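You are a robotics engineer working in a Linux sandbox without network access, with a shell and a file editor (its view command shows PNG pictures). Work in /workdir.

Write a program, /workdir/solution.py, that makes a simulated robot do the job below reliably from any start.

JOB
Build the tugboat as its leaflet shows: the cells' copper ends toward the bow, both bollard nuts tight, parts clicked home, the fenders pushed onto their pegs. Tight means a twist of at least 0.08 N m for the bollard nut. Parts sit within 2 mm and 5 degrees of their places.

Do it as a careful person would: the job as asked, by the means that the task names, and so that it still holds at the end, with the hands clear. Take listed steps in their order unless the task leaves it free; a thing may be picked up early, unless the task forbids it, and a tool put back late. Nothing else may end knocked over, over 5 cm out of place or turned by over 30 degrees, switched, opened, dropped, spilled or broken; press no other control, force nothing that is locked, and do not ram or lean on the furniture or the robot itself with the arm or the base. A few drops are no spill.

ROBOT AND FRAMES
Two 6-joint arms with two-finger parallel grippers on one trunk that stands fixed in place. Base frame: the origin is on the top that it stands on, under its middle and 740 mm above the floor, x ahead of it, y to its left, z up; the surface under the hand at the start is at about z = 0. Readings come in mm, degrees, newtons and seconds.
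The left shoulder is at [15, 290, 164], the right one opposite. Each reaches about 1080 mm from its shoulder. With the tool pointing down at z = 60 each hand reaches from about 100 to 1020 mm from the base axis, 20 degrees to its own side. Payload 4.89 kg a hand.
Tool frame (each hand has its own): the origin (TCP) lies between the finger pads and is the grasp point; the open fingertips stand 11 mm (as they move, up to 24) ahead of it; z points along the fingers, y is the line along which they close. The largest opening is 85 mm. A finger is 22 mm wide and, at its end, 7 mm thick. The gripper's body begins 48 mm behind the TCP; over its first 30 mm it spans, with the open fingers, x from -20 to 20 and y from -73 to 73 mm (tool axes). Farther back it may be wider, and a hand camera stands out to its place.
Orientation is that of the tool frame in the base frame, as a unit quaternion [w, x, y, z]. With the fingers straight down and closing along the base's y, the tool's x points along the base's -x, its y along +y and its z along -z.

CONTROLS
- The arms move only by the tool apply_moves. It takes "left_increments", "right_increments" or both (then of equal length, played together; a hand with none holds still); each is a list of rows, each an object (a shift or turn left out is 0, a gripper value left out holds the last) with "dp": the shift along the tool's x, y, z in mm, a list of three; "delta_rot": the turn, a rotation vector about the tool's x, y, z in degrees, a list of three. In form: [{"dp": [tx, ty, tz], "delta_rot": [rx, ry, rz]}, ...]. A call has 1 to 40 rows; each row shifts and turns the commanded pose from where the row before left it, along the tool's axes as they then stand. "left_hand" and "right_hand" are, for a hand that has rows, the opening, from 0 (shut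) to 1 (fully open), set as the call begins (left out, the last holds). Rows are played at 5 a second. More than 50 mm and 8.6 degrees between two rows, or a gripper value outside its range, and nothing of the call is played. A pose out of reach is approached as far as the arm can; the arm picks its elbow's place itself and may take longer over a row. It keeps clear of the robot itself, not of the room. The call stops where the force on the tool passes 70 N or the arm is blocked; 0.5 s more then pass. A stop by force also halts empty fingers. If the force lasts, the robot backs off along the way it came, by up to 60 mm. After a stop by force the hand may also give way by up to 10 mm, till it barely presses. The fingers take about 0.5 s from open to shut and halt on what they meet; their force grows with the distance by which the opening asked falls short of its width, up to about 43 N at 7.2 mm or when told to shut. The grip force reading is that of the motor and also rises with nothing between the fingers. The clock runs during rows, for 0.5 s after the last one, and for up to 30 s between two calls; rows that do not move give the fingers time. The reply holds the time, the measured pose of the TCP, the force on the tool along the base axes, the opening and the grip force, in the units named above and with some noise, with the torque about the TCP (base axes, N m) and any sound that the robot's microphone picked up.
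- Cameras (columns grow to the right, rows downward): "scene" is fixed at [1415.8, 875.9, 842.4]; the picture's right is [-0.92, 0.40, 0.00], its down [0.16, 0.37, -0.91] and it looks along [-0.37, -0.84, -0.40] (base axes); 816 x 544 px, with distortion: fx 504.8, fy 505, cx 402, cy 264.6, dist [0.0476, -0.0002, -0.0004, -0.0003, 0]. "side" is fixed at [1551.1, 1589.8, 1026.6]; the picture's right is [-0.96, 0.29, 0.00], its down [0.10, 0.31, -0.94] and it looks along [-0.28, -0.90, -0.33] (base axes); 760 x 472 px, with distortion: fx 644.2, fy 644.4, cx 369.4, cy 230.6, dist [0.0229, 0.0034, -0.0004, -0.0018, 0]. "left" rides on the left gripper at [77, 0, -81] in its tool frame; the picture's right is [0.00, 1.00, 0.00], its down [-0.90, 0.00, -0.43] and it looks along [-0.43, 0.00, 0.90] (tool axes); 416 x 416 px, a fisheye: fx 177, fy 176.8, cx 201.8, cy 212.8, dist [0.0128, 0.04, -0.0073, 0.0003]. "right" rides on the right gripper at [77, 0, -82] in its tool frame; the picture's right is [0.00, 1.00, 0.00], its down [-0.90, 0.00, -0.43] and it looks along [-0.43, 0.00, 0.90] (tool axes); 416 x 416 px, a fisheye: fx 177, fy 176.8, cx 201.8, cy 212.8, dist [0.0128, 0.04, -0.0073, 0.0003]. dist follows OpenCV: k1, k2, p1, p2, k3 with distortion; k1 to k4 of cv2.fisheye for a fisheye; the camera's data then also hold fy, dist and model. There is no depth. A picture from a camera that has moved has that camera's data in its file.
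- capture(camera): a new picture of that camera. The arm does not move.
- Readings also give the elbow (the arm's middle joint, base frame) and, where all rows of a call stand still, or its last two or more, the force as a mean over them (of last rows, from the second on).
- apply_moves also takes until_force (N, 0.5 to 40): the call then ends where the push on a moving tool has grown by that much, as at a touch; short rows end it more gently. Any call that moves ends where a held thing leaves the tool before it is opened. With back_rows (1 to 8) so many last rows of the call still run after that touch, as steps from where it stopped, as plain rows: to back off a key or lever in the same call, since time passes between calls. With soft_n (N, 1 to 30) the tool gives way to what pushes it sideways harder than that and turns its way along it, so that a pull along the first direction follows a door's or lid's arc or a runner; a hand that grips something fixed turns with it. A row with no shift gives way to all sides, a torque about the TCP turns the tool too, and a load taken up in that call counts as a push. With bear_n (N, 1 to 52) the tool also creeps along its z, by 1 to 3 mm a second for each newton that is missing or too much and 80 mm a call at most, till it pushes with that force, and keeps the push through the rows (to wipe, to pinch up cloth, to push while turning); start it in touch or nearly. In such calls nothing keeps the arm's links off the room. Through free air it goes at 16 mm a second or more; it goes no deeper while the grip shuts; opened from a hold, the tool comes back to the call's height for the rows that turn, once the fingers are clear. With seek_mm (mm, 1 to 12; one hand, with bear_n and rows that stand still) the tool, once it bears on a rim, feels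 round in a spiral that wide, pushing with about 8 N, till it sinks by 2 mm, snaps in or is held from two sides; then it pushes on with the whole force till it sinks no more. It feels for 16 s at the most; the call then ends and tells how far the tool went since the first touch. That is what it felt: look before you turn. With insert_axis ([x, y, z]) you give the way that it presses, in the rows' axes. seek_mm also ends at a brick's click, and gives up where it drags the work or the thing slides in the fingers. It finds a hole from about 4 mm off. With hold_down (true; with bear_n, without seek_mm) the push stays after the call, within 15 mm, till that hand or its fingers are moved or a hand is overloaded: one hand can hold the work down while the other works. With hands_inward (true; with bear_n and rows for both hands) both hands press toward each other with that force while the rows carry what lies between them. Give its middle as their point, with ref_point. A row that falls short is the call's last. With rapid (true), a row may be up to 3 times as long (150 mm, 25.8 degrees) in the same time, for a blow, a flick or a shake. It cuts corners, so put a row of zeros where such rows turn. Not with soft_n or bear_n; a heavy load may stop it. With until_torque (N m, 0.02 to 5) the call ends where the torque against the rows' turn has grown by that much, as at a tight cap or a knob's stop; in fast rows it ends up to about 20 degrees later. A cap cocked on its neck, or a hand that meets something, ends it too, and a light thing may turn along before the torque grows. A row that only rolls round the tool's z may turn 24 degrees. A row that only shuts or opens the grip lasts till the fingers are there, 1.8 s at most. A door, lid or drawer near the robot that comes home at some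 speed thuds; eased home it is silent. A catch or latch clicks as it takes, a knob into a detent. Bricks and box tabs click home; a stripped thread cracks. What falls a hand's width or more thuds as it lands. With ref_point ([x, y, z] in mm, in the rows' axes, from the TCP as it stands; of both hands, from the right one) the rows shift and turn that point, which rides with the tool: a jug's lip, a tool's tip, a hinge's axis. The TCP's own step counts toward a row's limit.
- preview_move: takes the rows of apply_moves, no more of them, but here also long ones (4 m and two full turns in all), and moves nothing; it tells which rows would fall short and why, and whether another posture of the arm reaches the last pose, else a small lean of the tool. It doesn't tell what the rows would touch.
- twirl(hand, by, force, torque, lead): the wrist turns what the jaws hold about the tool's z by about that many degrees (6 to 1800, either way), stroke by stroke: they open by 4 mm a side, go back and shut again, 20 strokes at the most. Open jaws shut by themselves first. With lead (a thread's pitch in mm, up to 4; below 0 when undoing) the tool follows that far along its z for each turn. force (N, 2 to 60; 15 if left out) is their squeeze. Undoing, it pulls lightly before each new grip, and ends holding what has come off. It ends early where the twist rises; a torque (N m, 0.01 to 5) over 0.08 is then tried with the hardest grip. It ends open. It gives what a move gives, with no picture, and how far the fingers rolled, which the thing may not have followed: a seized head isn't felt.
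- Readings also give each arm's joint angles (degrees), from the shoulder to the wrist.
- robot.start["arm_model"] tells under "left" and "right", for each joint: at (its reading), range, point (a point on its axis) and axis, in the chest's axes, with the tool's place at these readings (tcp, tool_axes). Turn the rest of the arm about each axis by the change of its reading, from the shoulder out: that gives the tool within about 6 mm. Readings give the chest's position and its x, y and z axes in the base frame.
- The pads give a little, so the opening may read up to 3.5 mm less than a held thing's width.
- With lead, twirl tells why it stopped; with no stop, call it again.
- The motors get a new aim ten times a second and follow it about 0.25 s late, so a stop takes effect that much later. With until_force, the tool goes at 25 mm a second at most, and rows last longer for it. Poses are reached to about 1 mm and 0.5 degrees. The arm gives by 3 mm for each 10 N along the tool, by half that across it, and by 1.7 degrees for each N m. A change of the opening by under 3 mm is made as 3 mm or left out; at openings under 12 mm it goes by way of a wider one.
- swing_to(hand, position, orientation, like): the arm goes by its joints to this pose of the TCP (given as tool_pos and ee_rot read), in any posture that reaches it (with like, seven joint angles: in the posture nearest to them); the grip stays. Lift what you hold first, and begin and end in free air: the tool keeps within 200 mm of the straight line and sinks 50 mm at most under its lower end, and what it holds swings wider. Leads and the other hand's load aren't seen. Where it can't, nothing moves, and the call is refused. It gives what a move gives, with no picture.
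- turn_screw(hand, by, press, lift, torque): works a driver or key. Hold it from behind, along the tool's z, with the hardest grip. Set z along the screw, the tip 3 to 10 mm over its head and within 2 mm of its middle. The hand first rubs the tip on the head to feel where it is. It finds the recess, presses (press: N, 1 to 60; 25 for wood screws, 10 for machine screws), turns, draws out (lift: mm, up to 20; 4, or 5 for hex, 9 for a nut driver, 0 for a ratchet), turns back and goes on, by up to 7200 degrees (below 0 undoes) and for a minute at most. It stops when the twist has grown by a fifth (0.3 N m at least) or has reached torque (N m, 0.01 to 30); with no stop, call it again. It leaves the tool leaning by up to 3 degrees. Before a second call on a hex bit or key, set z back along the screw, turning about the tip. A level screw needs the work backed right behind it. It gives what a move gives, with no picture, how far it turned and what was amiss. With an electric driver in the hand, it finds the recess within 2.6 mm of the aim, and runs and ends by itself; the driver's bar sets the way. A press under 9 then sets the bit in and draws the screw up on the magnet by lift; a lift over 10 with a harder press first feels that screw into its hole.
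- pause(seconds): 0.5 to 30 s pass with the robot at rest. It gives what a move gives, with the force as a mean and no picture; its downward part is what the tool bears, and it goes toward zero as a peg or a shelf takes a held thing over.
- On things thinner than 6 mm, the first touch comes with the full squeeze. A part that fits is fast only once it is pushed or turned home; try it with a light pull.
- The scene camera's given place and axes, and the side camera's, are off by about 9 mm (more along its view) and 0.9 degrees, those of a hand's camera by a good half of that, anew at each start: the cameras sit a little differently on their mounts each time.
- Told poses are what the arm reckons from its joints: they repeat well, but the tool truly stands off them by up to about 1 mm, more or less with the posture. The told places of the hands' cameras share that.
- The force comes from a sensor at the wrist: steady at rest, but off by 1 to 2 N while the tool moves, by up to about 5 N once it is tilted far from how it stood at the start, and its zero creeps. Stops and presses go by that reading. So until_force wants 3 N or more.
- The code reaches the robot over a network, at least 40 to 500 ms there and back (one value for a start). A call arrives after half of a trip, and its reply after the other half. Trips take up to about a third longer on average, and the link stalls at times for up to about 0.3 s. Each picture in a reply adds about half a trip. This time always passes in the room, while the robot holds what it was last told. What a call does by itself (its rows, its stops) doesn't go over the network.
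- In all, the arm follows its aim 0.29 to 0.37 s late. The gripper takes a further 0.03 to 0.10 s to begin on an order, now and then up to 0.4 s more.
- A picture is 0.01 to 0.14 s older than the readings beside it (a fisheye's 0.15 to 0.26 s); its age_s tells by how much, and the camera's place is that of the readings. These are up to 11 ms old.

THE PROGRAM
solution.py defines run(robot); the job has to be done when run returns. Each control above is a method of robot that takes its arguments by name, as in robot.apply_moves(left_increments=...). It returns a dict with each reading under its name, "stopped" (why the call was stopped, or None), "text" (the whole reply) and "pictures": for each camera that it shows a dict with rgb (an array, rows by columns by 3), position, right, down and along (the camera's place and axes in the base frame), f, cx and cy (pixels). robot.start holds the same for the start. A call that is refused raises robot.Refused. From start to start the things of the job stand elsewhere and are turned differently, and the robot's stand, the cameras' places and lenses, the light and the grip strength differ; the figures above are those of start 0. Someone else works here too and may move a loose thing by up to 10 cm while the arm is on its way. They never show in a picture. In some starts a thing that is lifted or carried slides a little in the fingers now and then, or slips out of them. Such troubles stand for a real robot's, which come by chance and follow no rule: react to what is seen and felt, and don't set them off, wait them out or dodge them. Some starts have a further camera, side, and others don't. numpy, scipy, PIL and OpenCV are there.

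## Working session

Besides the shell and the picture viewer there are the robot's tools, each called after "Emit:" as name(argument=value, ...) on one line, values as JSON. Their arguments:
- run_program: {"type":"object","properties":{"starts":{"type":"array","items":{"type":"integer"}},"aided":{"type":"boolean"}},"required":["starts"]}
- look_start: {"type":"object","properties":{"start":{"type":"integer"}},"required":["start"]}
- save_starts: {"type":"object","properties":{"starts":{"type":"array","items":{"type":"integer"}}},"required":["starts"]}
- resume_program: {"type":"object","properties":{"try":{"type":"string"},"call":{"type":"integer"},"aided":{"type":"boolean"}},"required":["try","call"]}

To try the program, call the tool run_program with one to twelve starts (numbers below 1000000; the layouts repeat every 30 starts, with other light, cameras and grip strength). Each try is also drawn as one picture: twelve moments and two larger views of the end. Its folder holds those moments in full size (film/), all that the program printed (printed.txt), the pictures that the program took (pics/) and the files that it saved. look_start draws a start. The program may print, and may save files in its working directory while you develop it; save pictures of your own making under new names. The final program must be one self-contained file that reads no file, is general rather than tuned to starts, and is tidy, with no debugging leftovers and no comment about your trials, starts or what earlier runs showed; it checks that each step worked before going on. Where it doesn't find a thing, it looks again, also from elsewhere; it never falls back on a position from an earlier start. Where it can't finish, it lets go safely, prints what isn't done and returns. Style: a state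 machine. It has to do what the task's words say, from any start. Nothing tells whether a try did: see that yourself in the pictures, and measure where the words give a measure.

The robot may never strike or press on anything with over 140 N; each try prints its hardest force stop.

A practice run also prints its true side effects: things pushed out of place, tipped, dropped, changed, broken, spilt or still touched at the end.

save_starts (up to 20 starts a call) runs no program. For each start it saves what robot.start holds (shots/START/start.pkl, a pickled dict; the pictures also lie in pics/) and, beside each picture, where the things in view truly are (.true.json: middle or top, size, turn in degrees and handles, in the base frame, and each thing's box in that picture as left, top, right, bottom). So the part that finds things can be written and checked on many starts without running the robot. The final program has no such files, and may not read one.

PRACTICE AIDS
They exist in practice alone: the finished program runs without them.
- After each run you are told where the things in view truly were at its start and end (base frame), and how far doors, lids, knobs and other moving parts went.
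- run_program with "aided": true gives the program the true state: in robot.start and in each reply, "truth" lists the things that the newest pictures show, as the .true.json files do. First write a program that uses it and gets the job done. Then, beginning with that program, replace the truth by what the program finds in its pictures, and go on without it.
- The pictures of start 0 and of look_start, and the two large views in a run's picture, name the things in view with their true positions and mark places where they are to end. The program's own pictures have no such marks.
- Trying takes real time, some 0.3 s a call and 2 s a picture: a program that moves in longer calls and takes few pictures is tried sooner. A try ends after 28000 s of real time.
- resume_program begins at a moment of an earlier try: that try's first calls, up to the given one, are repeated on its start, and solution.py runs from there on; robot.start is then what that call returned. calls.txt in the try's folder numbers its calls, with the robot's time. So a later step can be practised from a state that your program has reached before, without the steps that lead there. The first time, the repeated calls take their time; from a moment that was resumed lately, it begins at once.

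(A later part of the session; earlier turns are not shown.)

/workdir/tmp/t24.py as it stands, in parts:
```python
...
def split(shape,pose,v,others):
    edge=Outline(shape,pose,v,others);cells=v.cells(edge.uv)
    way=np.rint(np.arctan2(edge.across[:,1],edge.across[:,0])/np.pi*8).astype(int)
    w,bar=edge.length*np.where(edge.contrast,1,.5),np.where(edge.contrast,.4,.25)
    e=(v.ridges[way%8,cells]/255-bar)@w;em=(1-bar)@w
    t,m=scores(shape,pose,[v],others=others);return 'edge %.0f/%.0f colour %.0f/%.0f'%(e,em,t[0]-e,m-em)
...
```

Emit:
run_program(starts=[364,422,425,429,432,436,441,443,445,448], aided=false)

```text
start 364: the program ran to its end; ended at 2286 s after 984 calls; force stops 0; side effects: none; picture: runs/041_start364/film.png
truly, at the start (base frame, mm): ballast slug middle [534.0, -405.0, 20.0], turned -154.0 degrees; ballast slug middle [628.0, -336.0, 20.0], turned -172.0 degrees; tugboat deck middle [610.0, -110.0, 26.0], turned 90.0 degrees; tire fender middle [459.0, -366.0, 27.0], turned 90.0 degrees; tire fender middle [459.0, -306.0, 27.0], turned 90.0 degrees; tire fender middle [411.0, -366.0, 27.0], turned 90.0 degrees; tire fender middle [411.0, -306.0, 27.0], turned 90.0 degrees; boat motor middle [526.0, -263.0, 17.0], turned 34.0 degrees; green cell middle [616.0, -422.0, 16.0], turned 48.0 degrees; green cell middle [505.0, -325.0, 16.0], turned 62.0 degrees; bollard nut middle [630.0, 114.0, 18.0], turned -102.0 degrees; bollard nut middle [561.0, 105.0, 18.0], turned 135.0 degrees; tugboat cabin middle [386.0, 167.0, 29.0], turned -13.0 degrees; tow winch middle [670.0, 182.0, 19.0], turned -62.0 degrees; wheelhouse middle [508.0, 62.0, 26.0], turned 90.0 degrees; smokestack middle [473.0, 113.0, 22.0],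 turned -44.0 degrees
truly, at the end (base frame, mm): ballast slug middle [467.0, -43.0, 26.0], turned 2.0 degrees; ballast slug middle [467.0, -75.0, 26.0], turned 59.0 degrees; tugboat deck middle [467.0, -109.0, 58.0], turned 90.0 degrees; tire fender middle [413.0, -94.0, 36.0], turned 90.0 degrees; tire fender middle [520.0, -154.0, 36.0], turned -90.0 degrees; tire fender middle [521.0, -94.0, 36.0], turned -90.0 degrees; tire fender middle [413.0, -154.0, 36.0], turned 90.0 degrees; boat motor middle [467.0, -183.0, 29.0], turned 90.0 degrees; green cell middle [482.0, -127.0, 28.0], turned 90.0 degrees; green cell middle [452.0, -127.0, 28.0], turned 90.0 degrees; bollard nut middle [467.0, -15.0, 63.0], turned 158.0 degrees; bollard nut middle [467.0, -211.0, 63.0], turned -158.0 degrees; tugboat cabin middle [467.0, -97.0, 75.0], turned 90.0 degrees; tow winch middle [466.0, -167.0, 68.0], turned -90.0 degrees; wheelhouse middle [467.0, -78.0, 102.0], turned 89.0 degrees; smokestack middle [467.0, -122.0, 107.0], turned -178.0 degrees
Setback (examine): there is no room to look.
Setback (align): the deck slipped out of the fingers.

start 422: the program ran to its end; ended at 2264 s after 936 calls; force stops 0; side effects: none; picture: runs/041_start422/film.png
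truly, at the start (base frame, mm): ballast slug middle [570.0, -429.0, 20.0], turned -44.0 degrees; ballast slug middle [665.0, -428.0, 20.0], turned 48.0 degrees; tugboat deck middle [610.0, -110.0, 26.0], turned 90.0 degrees; tire fender middle [459.0, -366.0, 27.0], turned 90.0 degrees; tire fender middle [459.0, -306.0, 27.0], turned 90.0 degrees; tire fender middle [411.0, -366.0, 27.0], turned 90.0 degrees; tire fender middle [411.0, -306.0, 27.0], turned 90.0 degrees; boat motor middle [624.0, -384.0, 17.0], turned -99.0 degrees; green cell middle [356.0, -444.0, 7.0], turned 169.0 degrees; green cell middle [519.0, -318.0, 16.0], turned 147.0 degrees; bollard nut middle [451.0, 209.0, 18.0], turned -109.0 degrees; bollard nut middle [631.0, 191.0, 18.0], turned 48.0 degrees; tugboat cabin middle [420.0, 105.0, 29.0], turned 90.0 degrees; tow winch middle [693.0, 72.0, 10.0], turned 162.0 degrees; wheelhouse middle [527.0, 45.0, 26.0], turned 4.0 degrees; smokestack middle [613.0, 42.0, 22.0], turned -156.0 degrees
truly, at the end (base frame, mm): ballast slug middle [451.0, -41.0, 26.0], turned -54.0 degrees; ballast slug middle [449.0, -72.0, 26.0], turned -107.0 degrees; tugboat deck middle [447.0, -107.0, 58.0], turned 86.0 degrees; tire fender middle [497.0, -155.0, 36.0], turned -94.0 degrees; tire fender middle [394.0, -88.0, 36.0], turned 86.0 degrees; tire fender middle [501.0, -95.0, 36.0], turned -94.0 degrees; tire fender middle [390.0, -148.0, 36.0], turned 86.0 degrees; boat motor middle [441.0, -181.0, 29.0], turned 86.0 degrees; green cell middle [460.0, -125.0, 28.0], turned 86.0 degrees; green cell middle [430.0, -123.0, 28.0], turned 86.0 degrees; bollard nut middle [453.0, -13.0, 63.0], turned -62.0 degrees; bollard nut middle [439.0, -208.0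, 64.0], turned 27.0 degrees; tugboat cabin middle [447.0, -95.0, 75.0], turned 86.0 degrees; tow winch middle [442.0, -165.0, 68.0], turned -95.0 degrees; wheelhouse middle [449.0, -76.0, 102.0], turned 86.0 degrees; smokestack middle [446.0, -120.0, 107.0], turned 42.0 degrees
Setback (examine): there is no room to look.

start 425: the program ran to its end; ended at 2675 s after 1131 calls; force stops 0; side effects: none; picture: runs/041_start425/film.png
truly, at the start (base frame, mm): ballast slug middle [657.0, -156.0, 20.0], turned 77.0 degrees; ballast slug middle [622.0, -322.0, 20.0], turned 171.0 degrees; tugboat deck middle [610.0, -10.0, 26.0], turned 90.0 degrees; tire fender middle [459.0, -266.0, 27.0], turned 90.0 degrees; tire fender middle [459.0, -206.0, 27.0], turned 90.0 degrees; tire fender middle [411.0, -266.0, 27.0], turned 90.0 degrees; tire fender middle [411.0, -206.0, 27.0], turned 90.0 degrees; boat motor middle [509.0, -176.0, 17.0], turned 96.0 degrees; green cell middle [681.0, -340.0, 7.0], turned 51.0 degrees; green cell middle [465.0, -328.0, 16.0], turned -164.0 degrees; bollard nut middle [483.0, 291.0, 18.0], turned 92.0 degrees; bollard nut middle [665.0, 238.0, 18.0], turned 24.0 degrees; tugboat cabin middle [420.0, 205.0, 29.0], turned 90.0 degrees; tow winch middle [693.0, 147.0, 10.0], turned 23.0 degrees; wheelhouse middle [493.0, 160.0, 26.0], turned -45.0 degrees; smokestack middle [585.0, 153.0, 31.0], turned 90.0 degrees
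truly, at the end (base frame, mm): ballast slug middle [476.0, 27.0, 26.0], turned 22.0 degrees; ballast slug middle [476.0, 59.0, 26.0], turned 107.0 degrees; tugboat deck middle [477.0, -6.0, 58.0], turned 91.0 degrees; tire fender middle [422.0, 7.0, 36.0], turned 91.0 degrees; tire fender middle [422.0, -53.0, 36.0], turned -89.0 degrees; tire fender middle [529.0, 8.0, 36.0], turned -89.0 degrees; tire fender middle [530.0, -51.0, 36.0], turned -90.0 degrees; boat motor middle [477.0, -82.0, 29.0], turned 91.0 degrees; green cell middle [491.0, -25.0, 28.0], turned 91.0 degrees; green cell middle [461.0, -25.0, 28.0], turned 90.0 degrees; bollard nut middle [475.0, 87.0, 63.0], turned -41.0 degrees; bollard nut middle [477.0, -109.0, 64.0], turned -76.0 degrees; tugboat cabin middle [476.0, 6.0, 75.0], turned 91.0 degrees; tow winch middle [477.0, -64.0, 68.0], turned -89.0 degrees; wheelhouse middle [476.0, 25.0, 102.0], turned 91.0 degrees; smokestack middle [477.0, -19.0, 107.0], turned 148.0 degrees
Setback (align): the slug slipped out of the fingers.
Setback (align): the deck slipped out of the fingers.

start 429: the program ran to its end; ended at 2915 s after 1095 calls; force stops 0; side effects: none; picture: runs/041_start429/film.png
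truly, at the start (base frame, mm): ballast slug middle [455.0, -457.0, 10.0], turned -178.0 degrees; ballast slug middle [702.0, -127.0, 10.0], turned -89.0 degrees; tugboat deck middle [610.0, -110.0, 26.0], turned 90.0 degrees; tire fender middle [459.0, -366.0, 27.0], turned 90.0 degrees; tire fender middle [459.0, -306.0, 27.0], turned 90.0 degrees; tire fender middle [411.0, -366.0, 27.0], turned 90.0 degrees; tire fender middle [411.0, -306.0, 27.0], turned 90.0 degrees; boat motor middle [581.0, -290.0, 17.0], turned -102.0 degrees; green cell middle [561.0, -421.0, 16.0], turned -53.0 degrees; green cell middle [519.0, -271.0, 16.0], turned 169.0 degrees; bollard nut middle [635.0, 59.0, 18.0], turned -20.0 degrees; bollard nut middle [719.0, 81.0, 9.0], turned 142.0 degrees; tugboat cabin middle [440.0, 81.0, 29.0], turned -31.0 degrees; tow winch middle [510.0, 206.0, 19.0], turned -138.0 degrees; wheelhouse middle [548.0, 53.0, 26.0], turned 157.0 degrees; smokestack middle [662.0, 255.0, 13.0], turned 103.0 degrees
truly, at the end (base frame, mm): ballast slug middle [465.0, -42.0, 26.0], turned -153.0 degrees; ballast slug middle [466.0, -74.0, 26.0], turned 102.0 degrees; tugboat deck middle [469.0, -108.0, 58.0], turned 93.0 degrees; tire fender middle [417.0, -156.0, 36.0], turned 92.0 degrees; tire fender middle [524.0, -150.0, 36.0], turned 93.0 degrees; tire fender middle [414.0, -96.0, 36.0], turned 93.0 degrees; tire fender middle [521.0, -90.0, 36.0], turned -87.0 degrees; boat motor middle [473.0, -182.0, 29.0], turned 94.0 degrees; green cell middle [484.0, -125.0, 28.0], turned 93.0 degrees; green cell middle [455.0, -127.0, 28.0], turned 93.0 degrees; bollard nut middle [464.0, -14.0, 63.0], turned -64.0 degrees; bollard nut middle [474.0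, -210.0, 64.0], turned -137.0 degrees; tugboat cabin middle [469.0, -96.0, 75.0], turned 93.0 degrees; tow winch middle [472.0, -166.0, 68.0], turned -87.0 degrees; wheelhouse middle [468.0, -77.0, 102.0], turned 93.0 degrees; smokestack middle [470.0, -121.0, 107.0], turned -114.0 degrees
Setback (examine): there is no room to look.
Setback (insert): the aft starboard fender does not go in.

start 432: the program ran to its end; ended at 2492 s after 943 calls; force stops 0; side effects: none; picture: runs/041_start432/film.png
truly, at the start (base frame, mm): ballast slug middle [652.0, -405.0, 10.0], turned 5.0 degrees; ballast slug middle [638.0, -343.0, 20.0], turned 155.0 degrees; tugboat deck middle [610.0, -60.0, 26.0], turned 90.0 degrees; tire fender middle [459.0, -316.0, 27.0], turned 90.0 degrees; tire fender middle [459.0, -256.0, 27.0], turned 90.0 degrees; tire fender middle [411.0, -316.0, 27.0], turned 90.0 degrees; tire fender middle [411.0, -256.0, 27.0], turned 90.0 degrees; boat motor middle [662.0, -215.0, 17.0], turned -26.0 degrees; green cell middle [575.0, -443.0, 7.0], turned 38.0 degrees; green cell middle [516.0, -228.0, 16.0], turned 128.0 degrees; bollard nut middle [593.0, 254.0, 18.0], turned -42.0 degrees; bollard nut middle [483.0, 248.0, 18.0], turned -2.0 degrees; tugboat cabin middle [405.0, 225.0, 29.0], turned -79.0 degrees; tow winch middle [667.0, 105.0, 19.0], turned 165.0 degrees; wheelhouse middle [508.0, 112.0, 26.0], turned 90.0 degrees; smokestack middle [544.0, 340.0, 13.0], turned -101.0 degrees
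truly, at the end (base frame, mm): ballast slug middle [475.0, -17.0, 26.0], turned -148.0 degrees; ballast slug middle [475.0, 15.0, 26.0], turned -87.0 degrees; tugboat deck middle [475.0, -51.0, 58.0], turned 89.0 degrees; tire fender middle [421.0, -35.0, 36.0], turned 90.0 degrees; tire fender middle [421.0, -95.0, 36.0], turned 89.0 degrees; tire fender middle [528.0, -36.0, 36.0], turned -90.0 degrees; tire fender middle [528.0, -96.0, 36.0], turned -90.0 degrees; boat motor middle [474.0, -125.0, 29.0], turned 90.0 degrees; green cell middle [489.0, -69.0, 28.0], turned 90.0 degrees; green cell middle [459.0, -69.0, 28.0], turned 90.0 degrees; bollard nut middle [475.0, 43.0, 63.0], turned -52.0 degrees; bollard nut middle [474.0, -153.0, 64.0], turned -18.0 degrees; tugboat cabin middle [475.0, -39.0, 75.0], turned 89.0 degrees; tow winch middle [474.0, -109.0, 68.0], turned 90.0 degrees; wheelhouse middle [476.0, -20.0, 102.0], turned 90.0 degrees; smokestack middle [475.0, -64.0, 107.0], turned 50.0 degrees
Setback (pick): no free way for the right hand.

start 436: the program ran to its end; ended at 2480 s after 944 calls; force stops 0; side effects: none; picture: runs/041_start436/film.png
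truly, at the start (base frame, mm): ballast slug middle [630.0, -325.0, 20.0], turned -143.0 degrees; ballast slug middle [568.0, -164.0, 20.0], turned -26.0 degrees; tugboat deck middle [610.0, -10.0, 26.0], turned 90.0 degrees; tire fender middle [459.0, -266.0, 27.0], turned 90.0 degrees; tire fender middle [459.0, -206.0, 27.0], turned 90.0 degrees; tire fender middle [411.0, -266.0, 27.0], turned 90.0 degrees; tire fender middle [411.0, -206.0, 27.0], turned 90.0 degrees; boat motor middle [510.0, -188.0, 17.0], turned -132.0 degrees; green cell middle [437.0, -364.0, 7.0], turned -11.0 degrees; green cell middle [520.0, -296.0, 16.0], turned 113.0 degrees; bollard nut middle [633.0, 223.0, 18.0], turned -69.0 degrees; bollard nut middle [571.0, 306.0, 18.0], turned 135.0 degrees; tugboat cabin middle [420.0, 205.0, 29.0], turned 90.0 degrees; tow winch middle [640.0, -165.0, 19.0], turned -76.0 degrees; wheelhouse middle [493.0, 180.0, 26.0], turned 101.0 degrees; smokestack middle [572.0, 188.0, 22.0], turned 143.0 degrees
truly, at the end (base frame, mm): ballast slug middle [468.0, 24.0, 26.0], turned -5.0 degrees; ballast slug middle [468.0, 57.0, 26.0], turned 46.0 degrees; tugboat deck middle [467.0, -10.0, 58.0], turned 90.0 degrees; tire fender middle [414.0, -55.0, 36.0], turned 90.0 degrees; tire fender middle [414.0, 6.0, 36.0], turned 90.0 degrees; tire fender middle [521.0, -55.0, 36.0], turned -90.0 degrees; tire fender middle [521.0, 5.0, 36.0], turned -90.0 degrees; boat motor middle [467.0, -84.0, 29.0], turned 90.0 degrees; green cell middle [452.0, -28.0, 28.0], turned 90.0 degrees; green cell middle [482.0, -28.0, 28.0], turned 90.0 degrees; bollard nut middle [468.0, 84.0, 63.0], turned 23.0 degrees; bollard nut middle [467.0, -112.0, 63.0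], turned -1.0 degrees; tugboat cabin middle [467.0, 2.0, 75.0], turned 90.0 degrees; tow winch middle [467.0, -68.0, 68.0], turned 90.0 degrees; wheelhouse middle [467.0, 21.0, 102.0], turned 90.0 degrees; smokestack middle [467.0, -23.0, 107.0], turned 2.0 degrees
Setback (lay_down): the winch slipped out of the fingers.

start 441: the program ran to its end; ended at 2982 s after 1220 calls; force stops 0; side effects: none; picture: runs/041_start441/film.png
truly, at the start (base frame, mm): ballast slug middle [623.0, -281.0, 20.0], turned 150.0 degrees; ballast slug middle [562.0, -455.0, 10.0], turned 175.0 degrees; tugboat deck middle [610.0, -110.0, 26.0], turned 90.0 degrees; tire fender middle [459.0, -366.0, 27.0], turned 90.0 degrees; tire fender middle [459.0, -306.0, 27.0], turned 90.0 degrees; tire fender middle [411.0, -366.0, 27.0], turned 90.0 degrees; tire fender middle [411.0, -306.0, 27.0], turned 90.0 degrees; boat motor middle [528.0, -288.0, 17.0], turned 25.0 degrees; green cell middle [494.0, -386.0, 16.0], turned 82.0 degrees; green cell middle [673.0, -487.0, 7.0], turned 27.0 degrees; bollard nut middle [669.0, 78.0, 18.0], turned -169.0 degrees; bollard nut middle [625.0, 172.0, 18.0], turned -10.0 degrees; tugboat cabin middle [388.0, 178.0, 29.0], turned 108.0 degrees; tow winch middle [680.0, 212.0, 14.0], turned 9.0 degrees; wheelhouse middle [524.0, 63.0, 26.0], turned -90.0 degrees; smokestack middle [484.0, 199.0, 22.0], turned -41.0 degrees
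truly, at the end (base frame, mm): ballast slug middle [465.0, -38.0, 26.0], turned -116.0 degrees; ballast slug middle [460.0, -70.0, 26.0], turned 90.0 degrees; tugboat deck middle [456.0, -104.0, 58.0], turned 82.0 degrees; tire fender middle [405.0, -82.0, 36.0], turned 83.0 degrees; tire fender middle [397.0, -142.0, 36.0], turned -97.0 degrees; tire fender middle [505.0, -155.0, 36.0], turned -98.0 degrees; tire fender middle [511.0, -96.0, 36.0], turned -97.0 degrees; boat motor middle [447.0, -178.0, 29.0], turned 83.0 degrees; green cell middle [469.0, -124.0, 28.0], turned 83.0 degrees; green cell middle [439.0, -120.0, 28.0], turned 83.0 degrees; bollard nut middle [443.0, -205.0, 64.0], turned 61.0 degrees; bollard nut middle [468.0, -11.0, 63.0], turned 169.0 degrees; tugboat cabin middle [458.0, -92.0, 75.0], turned 82.0 degrees; tow winch middle [449.0, -161.0, 68.0], turned 82.0 degrees; wheelhouse middle [460.0, -73.0, 102.0], turned 82.0 degrees; smokestack middle [455.0, -117.0, 107.0], turned -128.0 degrees

start 443: the program ran to its end; ended at 2408 s after 991 calls; force stops 0; side effects: none; picture: runs/041_start443/film.png
truly, at the start (base frame, mm): ballast slug middle [477.0, -402.0, 10.0], turned 1.0 degrees; ballast slug middle [702.0, -227.0, 10.0], turned -92.0 degrees; tugboat deck middle [610.0, -60.0, 26.0], turned 90.0 degrees; tire fender middle [459.0, -316.0, 27.0], turned 90.0 degrees; tire fender middle [459.0, -256.0, 27.0], turned 90.0 degrees; tire fender middle [411.0, -316.0, 27.0], turned 90.0 degrees; tire fender middle [411.0, -256.0, 27.0], turned 90.0 degrees; boat motor middle [530.0, -248.0, 17.0], turned -44.0 degrees; green cell middle [582.0, -258.0, 16.0], turned -168.0 degrees; green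 cell middle [605.0, -229.0, 16.0], turned -26.0 degrees; bollard nut middle [585.0, 253.0, 18.0], turned -70.0 degrees; bollard nut middle [526.0, 216.0, 18.0], turned -140.0 degrees; tugboat cabin middle [393.0, 226.0, 29.0], turned -77.0 degrees; tow winch middle [686.0, 138.0, 14.0], turned -56.0 degrees; wheelhouse middle [508.0, 112.0, 26.0], turned 90.0 degrees; smokestack middle [512.0, 162.0, 22.0], turned -72.0 degrees
truly, at the end (base frame, mm): ballast slug middle [473.0, -18.0, 26.0], turned -116.0 degrees; ballast slug middle [472.0, 14.0, 26.0], turned 41.0 degrees; tugboat deck middle [473.0, -52.0, 58.0], turned 91.0 degrees; tire fender middle [421.0, -98.0, 36.0], turned 91.0 degrees; tire fender middle [420.0, -38.0, 36.0], turned 91.0 degrees; tire fender middle [528.0, -96.0, 36.0], turned -89.0 degrees; tire fender middle [527.0, -36.0, 36.0], turned -89.0 degrees; boat motor middle [475.0, -126.0, 29.0], turned 91.0 degrees; green cell middle [489.0, -70.0, 28.0], turned 91.0 degrees; green cell middle [459.0, -70.0, 28.0], turned 91.0 degrees; bollard nut middle [475.0, -154.0, 63.0], turned 179.0 degrees; bollard nut middle [472.0, 42.0, 63.0], turned -22.0 degrees; tugboat cabin middle [473.0, -40.0, 75.0], turned 91.0 degrees; tow winch middle [474.0, -110.0, 68.0], turned -89.0 degrees; wheelhouse middle [473.0, -21.0, 102.0], turned 91.0 degrees; smokestack middle [473.0, -65.0, 107.0], turned 40.0 degrees

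start 445: the program ran to its end; ended at 2318 s after 948 calls; force stops 0; side effects: none; picture: runs/041_start445/film.png
truly, at the start (base frame, mm): ballast slug middle [534.0, -260.0, 20.0], turned 144.0 degrees; ballast slug middle [642.0, -357.0, 20.0], turned 17.0 degrees; tugboat deck middle [610.0, -110.0, 26.0], turned 90.0 degrees; tire fender middle [459.0, -366.0, 27.0], turned 90.0 degrees; tire fender middle [459.0, -306.0, 27.0], turned 90.0 degrees; tire fender middle [411.0, -366.0, 27.0], turned 90.0 degrees; tire fender middle [411.0, -306.0, 27.0], turned 90.0 degrees; boat motor middle [362.0, -425.0, 17.0], turned 47.0 degrees; green cell middle [641.0, -262.0, 16.0], turned 149.0 degrees; green cell middle [534.0, -321.0, 16.0], turned 35.0 degrees; bollard nut middle [663.0, 74.0, 18.0], turned -169.0 degrees; bollard nut middle [655.0, 160.0, 18.0], turned 90.0 degrees; tugboat cabin middle [420.0, 105.0, 29.0], turned 90.0 degrees; tow winch middle [593.0, 212.0, 17.0], turned 131.0 degrees; wheelhouse middle [516.0, 83.0, 26.0], turned 74.0 degrees; smokestack middle [585.0, 53.0, 31.0], turned 90.0 degrees
truly, at the end (base frame, mm): ballast slug middle [467.0, -34.0, 26.0], turned -69.0 degrees; ballast slug middle [466.0, -66.0, 26.0], turned 74.0 degrees; tugboat deck middle [466.0, -100.0, 58.0], turned 89.0 degrees; tire fender middle [411.0, -144.0, 36.0], turned 88.0 degrees; tire fender middle [519.0, -86.0, 36.0], turned 89.0 degrees; tire fender middle [518.0, -146.0, 36.0], turned -91.0 degrees; tire fender middle [412.0, -84.0, 36.0], turned 89.0 degrees; boat motor middle [464.0, -175.0, 29.0], turned 89.0 degrees; green cell middle [480.0, -119.0, 28.0], turned 89.0 degrees; green cell middle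 [450.0, -118.0, 28.0], turned 89.0 degrees; bollard nut middle [463.0, -202.0, 63.0], turned -95.0 degrees; bollard nut middle [467.0, -6.0, 63.0], turned -113.0 degrees; tugboat cabin middle [466.0, -89.0, 75.0], turned 89.0 degrees; tow winch middle [465.0, -158.0, 68.0], turned -91.0 degrees; wheelhouse middle [467.0, -70.0, 102.0], turned 88.0 degrees; smokestack middle [466.0, -114.0, 107.0], turned 8.0 degrees

start 448: the program ran to its end; ended at 2600 s after 995 calls; force stops 0; side effects: none; picture: runs/041_start448/film.png
truly, at the start (base frame, mm): ballast slug middle [613.0, -374.0, 20.0], turned -54.0 degrees; ballast slug middle [564.0, -246.0, 20.0], turned -28.0 degrees; tugboat deck middle [560.0, -60.0, 26.0], turned 90.0 degrees; tire fender middle [409.0, -316.0, 27.0], turned 90.0 degrees; tire fender middle [409.0, -256.0, 27.0], turned 90.0 degrees; tire fender middle [361.0, -316.0, 27.0], turned 90.0 degrees; tire fender middle [361.0, -256.0, 27.0], turned 90.0 degrees; boat motor middle [450.0, -377.0, 17.0], turned 54.0 degrees; green cell middle [535.0, -351.0, 19.0], turned -82.0 degrees; green cell middle [486.0, -241.0, 16.0], turned 157.0 degrees; bollard nut middle [575.0, 117.0, 18.0], turned 57.0 degrees; bollard nut middle [619.0, 219.0, 18.0], turned -58.0 degrees; tugboat cabin middle [345.0, 223.0, 29.0], turned 33.0 degrees; tow winch middle [518.0, 162.0, 19.0], turned -91.0 degrees; wheelhouse middle [458.0, 112.0, 26.0], turned 90.0 degrees; smokestack middle [620.0, 128.0, 22.0], turned -30.0 degrees
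truly, at the end (base frame, mm): ballast slug middle [418.0, 6.0, 26.0], turned -81.0 degrees; ballast slug middle [418.0, -25.0, 26.0], turned -61.0 degrees; tugboat deck middle [417.0, -59.0, 58.0], turned 90.0 degrees; tire fender middle [363.0, -104.0, 36.0], turned 89.0 degrees; tire fender middle [363.0, -44.0, 36.0], turned -91.0 degrees; tire fender middle [470.0, -105.0, 36.0], turned 89.0 degrees; tire fender middle [471.0, -45.0, 36.0], turned -91.0 degrees; boat motor middle [416.0, -134.0, 29.0], turned 89.0 degrees; green cell middle [432.0, -78.0, 28.0], turned 89.0 degrees; green cell middle [402.0, -77.0, 28.0], turned 89.0 degrees; bollard nut middle [415.0, -161.0, 63.0], turned 1.0 degrees; bollard nut middle [418.0, 35.0, 63.0], turned 171.0 degrees; tugboat cabin middle [417.0, -47.0, 75.0], turned 90.0 degrees; tow winch middle [416.0, -117.0, 68.0], turned -91.0 degrees; wheelhouse middle [417.0, -28.0, 102.0], turned 90.0 degrees; smokestack middle [417.0, -72.0, 107.0], turned 125.0 degrees
Setback (examine): there is no room to look.
Setback (pick): the cabin slipped out of the fingers.
Setback (align): the boat is not where it was.
```

```bash
cd /workdir; md5sum solution.py tmp/solution_039.py runs/041_start*/solution.py; ls -d runs/039* runs/040* 2>&1; ls runs | cut -c1-3 | sort -u | tail -6; for d in runs/041_start*; do echo "$d: $(ls $d | tr '\n' ' ') pics $(ls $d/pics | wc -l)"; done; cat tmp/last.py; cat tmp/inside.py
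```

```text
b8ed283b43f99e7631d17d775c83305b  solution.py
b8ed283b43f99e7631d17d775c83305b  tmp/solution_039.py
b8ed283b43f99e7631d17d775c83305b  runs/041_start364/solution.py
b8ed283b43f99e7631d17d775c83305b  runs/041_start422/solution.py
b8ed283b43f99e7631d17d775c83305b  runs/041_start425/solution.py
b8ed283b43f99e7631d17d775c83305b  runs/041_start429/solution.py
b8ed283b43f99e7631d17d775c83305b  runs/041_start432/solution.py
b8ed283b43f99e7631d17d775c83305b  runs/041_start436/solution.py
b8ed283b43f99e7631d17d775c83305b  runs/041_start441/solution.py
b8ed283b43f99e7631d17d775c83305b  runs/041_start443/solution.py
b8ed283b43f99e7631d17d775c83305b  runs/041_start445/solution.py
b8ed283b43f99e7631d17d775c83305b  runs/041_start448/solution.py
ls: cannot access 'runs/039*': No such file or directory
ls: cannot access 'runs/040*': No such file or directory
034
035
036
037
038
041
runs/041_start364: calls.txt film film.png pics printed.txt solution.py  pics 484
runs/041_start422: calls.txt film film.png pics printed.txt solution.py  pics 426
runs/041_start425: calls.txt film film.png pics printed.txt solution.py  pics 532
runs/041_start429: calls.txt film film.png pics printed.txt solution.py  pics 526
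runs/041_start432: calls.txt film film.png pics printed.txt solution.py  pics 464
runs/041_start436: calls.txt film film.png pics printed.txt solution.py  pics 450
runs/041_start441: calls.txt film film.png pics printed.txt solution.py  pics 556
runs/041_start443: calls.txt film film.png pics printed.txt solution.py  pics 472
runs/041_start445: calls.txt film film.png pics printed.txt solution.py  pics 440
runs/041_start448: calls.txt film film.png pics printed.txt solution.py  pics 474
import glob, sys, cv2, numpy as np, json, re
rows=[]
for d in sorted(glob.glob(f'runs/{sys.argv[1]}_start*')):
    if len(sys.argv)>2 and d.split('start')[1] not in sys.argv[2:]: continue
    fs=sorted(glob.glob(d+'/pics/*.png'),key=lambda f:int(re.search(r'(\d+)_\w+\.png',f).group(1)))
    # inspect views: last four with the camera low enough
    fs=[f for f in fs if json.load(open(f[:-4]+'.json'))['position'][2]<340][-4:]
    ims=[]
    for f in fs:
        im=cv2.imread(f)[110:300,108:298]; im=cv2.resize(im,(330,330),interpolation=cv2.INTER_CUBIC)
        cv2.putText(im,d.split('start')[1]+' '+f.split('/')[-1][:-4],(5,15),0,0.5,(0,255,255),1); ims.append(im)
    rows.append(np.hstack(ims))
cv2.imwrite('tmp/a.png',np.vstack(rows))
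import glob, sys, cv2, numpy as np, json, re
# close views over the hull before the first nut is turned
rows=[]
for d in sorted(glob.glob(f'runs/{sys.argv[1]}_start*')):
    if len(sys.argv)>2 and d.split('start')[1] not in sys.argv[2:]: continue
    num=lambda f:int(re.search(r'(\d+)_\w+\.png',f).group(1))
    fs=sorted(glob.glob(d+'/pics/*.png'),key=num)
    L=open(d+'/calls.txt').read().split('\n')
    n=int([l for l in L if 'twirl' in l][0].split()[0])
    fs=[f for f in fs if num(f)<n+25][-24:]
    ims=[]
    for f in fs:
        im=cv2.imread(f)[68:348,68:348]; im=cv2.resize(im,(200,200),interpolation=cv2.INTER_AREA)
        cv2.putText(im,d.split('start')[1]+' '+f.split('/')[-1][:-4],(5,15),0,0.45,(0,255,255),1); ims.append(im)
    rows+= [np.hstack(ims[i:i+8]) for i in range(0,24,8)]
cv2.imwrite('tmp/a.png',np.vstack(rows))
```

```bash
cd /workdir && for d in runs/041_start*; do echo "== $d"; cat $d/printed.txt; done; grep -n "SEATS = " -A32 src/20_kit.py
```

```text
== runs/041_start364
Setback (examine): there is no room to look.
Setback (align): the deck slipped out of the fingers.
== runs/041_start422
Setback (examine): there is no room to look.
== runs/041_start425
Setback (align): the slug slipped out of the fingers.
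Setback (align): the deck slipped out of the fingers.
== runs/041_start429
Setback (examine): there is no room to look.
Setback (insert): the aft starboard fender does not go in.
== runs/041_start432
Setback (pick): no free way for the right hand.
== runs/041_start436
Setback (lay_down): the winch slipped out of the fingers.
== runs/041_start441
== runs/041_start443
== runs/041_start445
== runs/041_start448
Setback (examine): there is no room to look.
Setback (pick): the cabin slipped out of the fingers.
Setback (align): the boat is not where it was.
195:SEATS = [
196-    Seat("forward slug", SLUG, shift(66, 0, 17), 7),
197-    Seat("aft slug", SLUG, shift(34, 0, 17), 7),
198-    Seat("port cell", CELL, shift(-18.5, 15, 19) @ turn(EY, 90), 11),
199-    Seat("starboard cell", CELL, shift(-18.5, -15, 19) @ turn(EY, 90), 11),
200-    Seat("motor", MOTOR, shift(-74, 0, 19.7), 5),
201-    Seat("deck", DECK, shift(0, 0, RIM), 16),
202-    *(Seat(f"{end} nut", NUT, shift(x, 0, 54.5), 11, 3) for end, x in zip(("bow", "stern"), STUDS)),
203-    Seat("winch", WINCH, shift(-58, 0, 58.5), 4),
204-    Seat("cabin", CABIN, shift(12, 0, 66), 10),
205-    Seat("smokestack", STACK, shift(-13, 0, 98), 10),
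206-    Seat("wheelhouse", WHEELHOUSE, shift(31, 0, 93), 5),
207-    Seat("stack ring", RING, shift(-13, 0, 119.5), 6),
208-    Seat("roof", ROOF, shift(31, 0, 106), 4),
209-    Seat("mast", MAST, shift(31, 0, 148.5), 8, 55),
210-    *(Seat(f"{end} {side} fender", FENDER, shift(x, sign * 53.5, PEG_LEVEL) @ turn(EX, 90), 14, 30, -sign * EY)
211-      for side, sign in (("starboard", -1), ("port", 1)) for end, x in zip(("forward", "aft"), PEGS))]
212-
213-
214-def boat_with(seats):
215-    """The boat with these seats filled."""
216-    decked = any(seat.kind is DECK for seat in seats)
217-    shown = [seat for seat in seats if not (decked and seat.kind in (SLUG, CELL, MOTOR))]
218-    parts = [solid.moved(seat.pose) for seat in shown for solid in seat.kind.shape.solids]
219-    return Kind("boat", Shape(hull_solids(decked) + parts, 3.0), [UPRIGHT])
```

```bash
cd /workdir && export OMP_NUM_THREADS=1 OPENBLAS_NUM_THREADS=1; cat > tmp/measure.py <<'E'
import numpy as np
# end truth as reported by run_program: x y z turn
D={
364:"deck 467 -109 58 90;slug 467 -43 26 2;slug 467 -75 26 59;fender 413 -94 36 90;fender 520 -154 36 -90;fender 521 -94 36 -90;fender 413 -154 36 90;motor 467 -183 29 90;cell 482 -127 28 90;cell 452 -127 28 90;nut 467 -15 63 0;nut 467 -211 63 0;cabin 467 -97 75 90;winch 466 -167 68 -90;wheel 467 -78 102 89;stack 467 -122 107 0",
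422:"deck 447 -107 58 86;slug 451 -41 26 0;slug 449 -72 26 0;fender 497 -155 36 -94;fender 394 -88 36 86;fender 501 -95 36 -94;fender 390 -148 36 86;motor 441 -181 29 86;cell 460 -125 28 86;cell 430 -123 28 86;nut 453 -13 63 0;nut 439 -208 64 0;cabin 447 -95 75 86;winch 442 -165 68 -95;wheel 449 -76 102 86;stack 446 -120 107 0",
425:"deck 477 -6 58 91;slug 476 27 26 0;slug 476 59 26 0;fender 422 7 36 91;fender 422 -53 36 -89;fender 529 8 36 -89;fender 530 -51 36 -90;motor 477 -82 29 91;cell 491 -25 28 91;cell 461 -25 28 90;nut 475 87 63 0;nut 477 -109 64 0;cabin 476 6 75 91;winch 477 -64 68 -89;wheel 476 25 102 91;stack 477 -19 107 0",
429:"deck 469 -108 58 93;slug 465 -42 26 0;slug 466 -74 26 0;fender 417 -156 36 92;fender 524 -150 36 93;fender 414 -96 36 93;fender 521 -90 36 -87;motor 473 -182 29 94;cell 484 -125 28 93;cell 455 -127 28 93;nut 464 -14 63 0;nut 474 -210 64 0;cabin 469 -96 75 93;winch 472 -166 68 -87;wheel 468 -77 102 93;stack 470 -121 107 0",
432:"deck 475 -51 58 89;slug 475 -17 26 0;slug 475 15 26 0;fender 421 -35 36 90;fender 421 -95 36 89;fender 528 -36 36 -90;fender 528 -96 36 -90;motor 474 -125 29 90;cell 489 -69 28 90;cell 459 -69 28 90;nut 475 43 63 0;nut 474 -153 64 0;cabin 475 -39 75 89;winch 474 -109 68 90;wheel 476 -20 102 90;stack 475 -64 107 0",
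436:"deck 467 -10 58 90;slug 468 24 26 0;slug 468 57 26 0;fender 414 -55 36 90;fender 414 6 36 90;fender 521 -55 36 -90;fender 521 5 36 -90;motor 467 -84 29 90;cell 452 -28 28 90;cell 482 -28 28 90;nut 468 84 63 0;nut 467 -112 63 0;cabin 467 2 75 90;winch 467 -68 68 90;wheel 467 21 102 90;stack 467 -23 107 0",
441:"deck 456 -104 58 82;slug 465 -38 26 0;slug 460 -70 26 0;fender 405 -82 36 83;fender 397 -142 36 -97;fender 505 -155 36 -98;fender 511 -96 36 -97;motor 447 -178 29 83;cell 469 -124 28 83;cell 439 -120 28 83;nut 443 -205 64 0;nut 468 -11 63 0;cabin 458 -92 75 82;winch 449 -161 68 82;wheel 460 -73 102 82;stack 455 -117 107 0",
443:"deck 473 -52 58 91;slug 473 -18 26 0;slug 472 14 26 0;fender 421 -98 36 91;fender 420 -38 36 91;fender 528 -96 36 -89;fender 527 -36 36 -89;motor 475 -126 29 91;cell 489 -70 28 91;cell 459 -70 28 91;nut 475 -154 63 0;nut 472 42 63 0;cabin 473 -40 75 91;winch 474 -110 68 -89;wheel 473 -21 102 91;stack 473 -65 107 0",
445:"deck 466 -100 58 89;slug 467 -34 26 0;slug 466 -66 26 0;fender 411 -144 36 88;fender 519 -86 36 89;fender 518 -146 36 -91;fender 412 -84 36 89;motor 464 -175 29 89;cell 480 -119 28 89;cell 450 -118 28 89;nut 463 -202 63 0;nut 467 -6 63 0;cabin 466 -89 75 89;winch 465 -158 68 -91;wheel 467 -70 102 88;stack 466 -114 107 0",
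448:"deck 417 -59 58 90;slug 418 6 26 0;slug 418 -25 26 0;fender 363 -104 36 89;fender 363 -44 36 -91;fender 470 -105 36 89;fender 471 -45 36 -91;motor 416 -134 29 89;cell 432 -78 28 89;cell 402 -77 28 89;nut 415 -161 63 0;nut 418 35 63 0;cabin 417 -47 75 90;winch 416 -117 68 -91;wheel 417 -28 102 90;stack 417 -72 107 0"}
S=dict(deck=[(0,0,58)],slug=[(66,0,26),(34,0,26)],cell=[(-18.5,15,28),(-18.5,-15,28)],motor=[(-74,0,29)],nut=[(94,0,63.5),(-102,0,63.5)],winch=[(-58,0,68)],cabin=[(12,0,75)],stack=[(-13,0,107)],wheel=[(31,0,102)],fender=[(x,y,36) for x in(15,-45) for y in(53.5,-53.5)])
for s,t in D.items():
    P=[(a.split()[0],np.array(a.split()[1:],float)) for a in t.split(';')];d=P[0][1];a=np.radians(d[3])
    R=np.array([[np.cos(a),-np.sin(a),0],[np.sin(a),np.cos(a),0],[0,0,1]]);errs=[];used=set();ang=[]
    for k,p in P:
        e=np.linalg.norm(np.array(S[k])-(p[:3]-(d[0],d[1],0))@R,axis=1);used.add((k,e.argmin()));errs.append((round(e.min(),1),k))
        if k in('cell','motor','cabin','wheel'): ang.append(abs(p[3]-d[3]))
        if k in('winch','fender'): ang.append(abs((p[3]-d[3]+90)%180-90))
    print(s,'seats filled',len(used),'worst mm',max(errs),'worst deg',max(ang))
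E
python tmp/measure.py; python tmp/last.py 041 364 422 425 429 432; cp tmp/a.png tmp/a1.png; python tmp/last.py 041 436 441 443 445 448; cp tmp/a.png tmp/a2.png
```

```text
364 seats filled 16 worst mm (np.float64(1.0), 'winch') worst deg 1.0
422 seats filled 16 worst mm (np.float64(1.6), 'cell') worst deg 1.0
425 seats filled 16 worst mm (np.float64(2.5), 'fender') worst deg 1.0
429 seats filled 16 worst mm (np.float64(1.2), 'slug') worst deg 1.0
432 seats filled 16 worst mm (np.float64(1.7), 'nut') worst deg 1.0
436 seats filled 16 worst mm (np.float64(1.4), 'slug') worst deg 0.0
441 seats filled 16 worst mm (np.float64(2.5), 'fender') worst deg 1.0
443 seats filled 16 worst mm (np.float64(1.0), 'cell') worst deg 0.0
445 seats filled 16 worst mm (np.float64(1.3), 'nut') worst deg 1.0
448 seats filled 16 worst mm (np.float64(2.1), 'nut') worst deg 1.0
```

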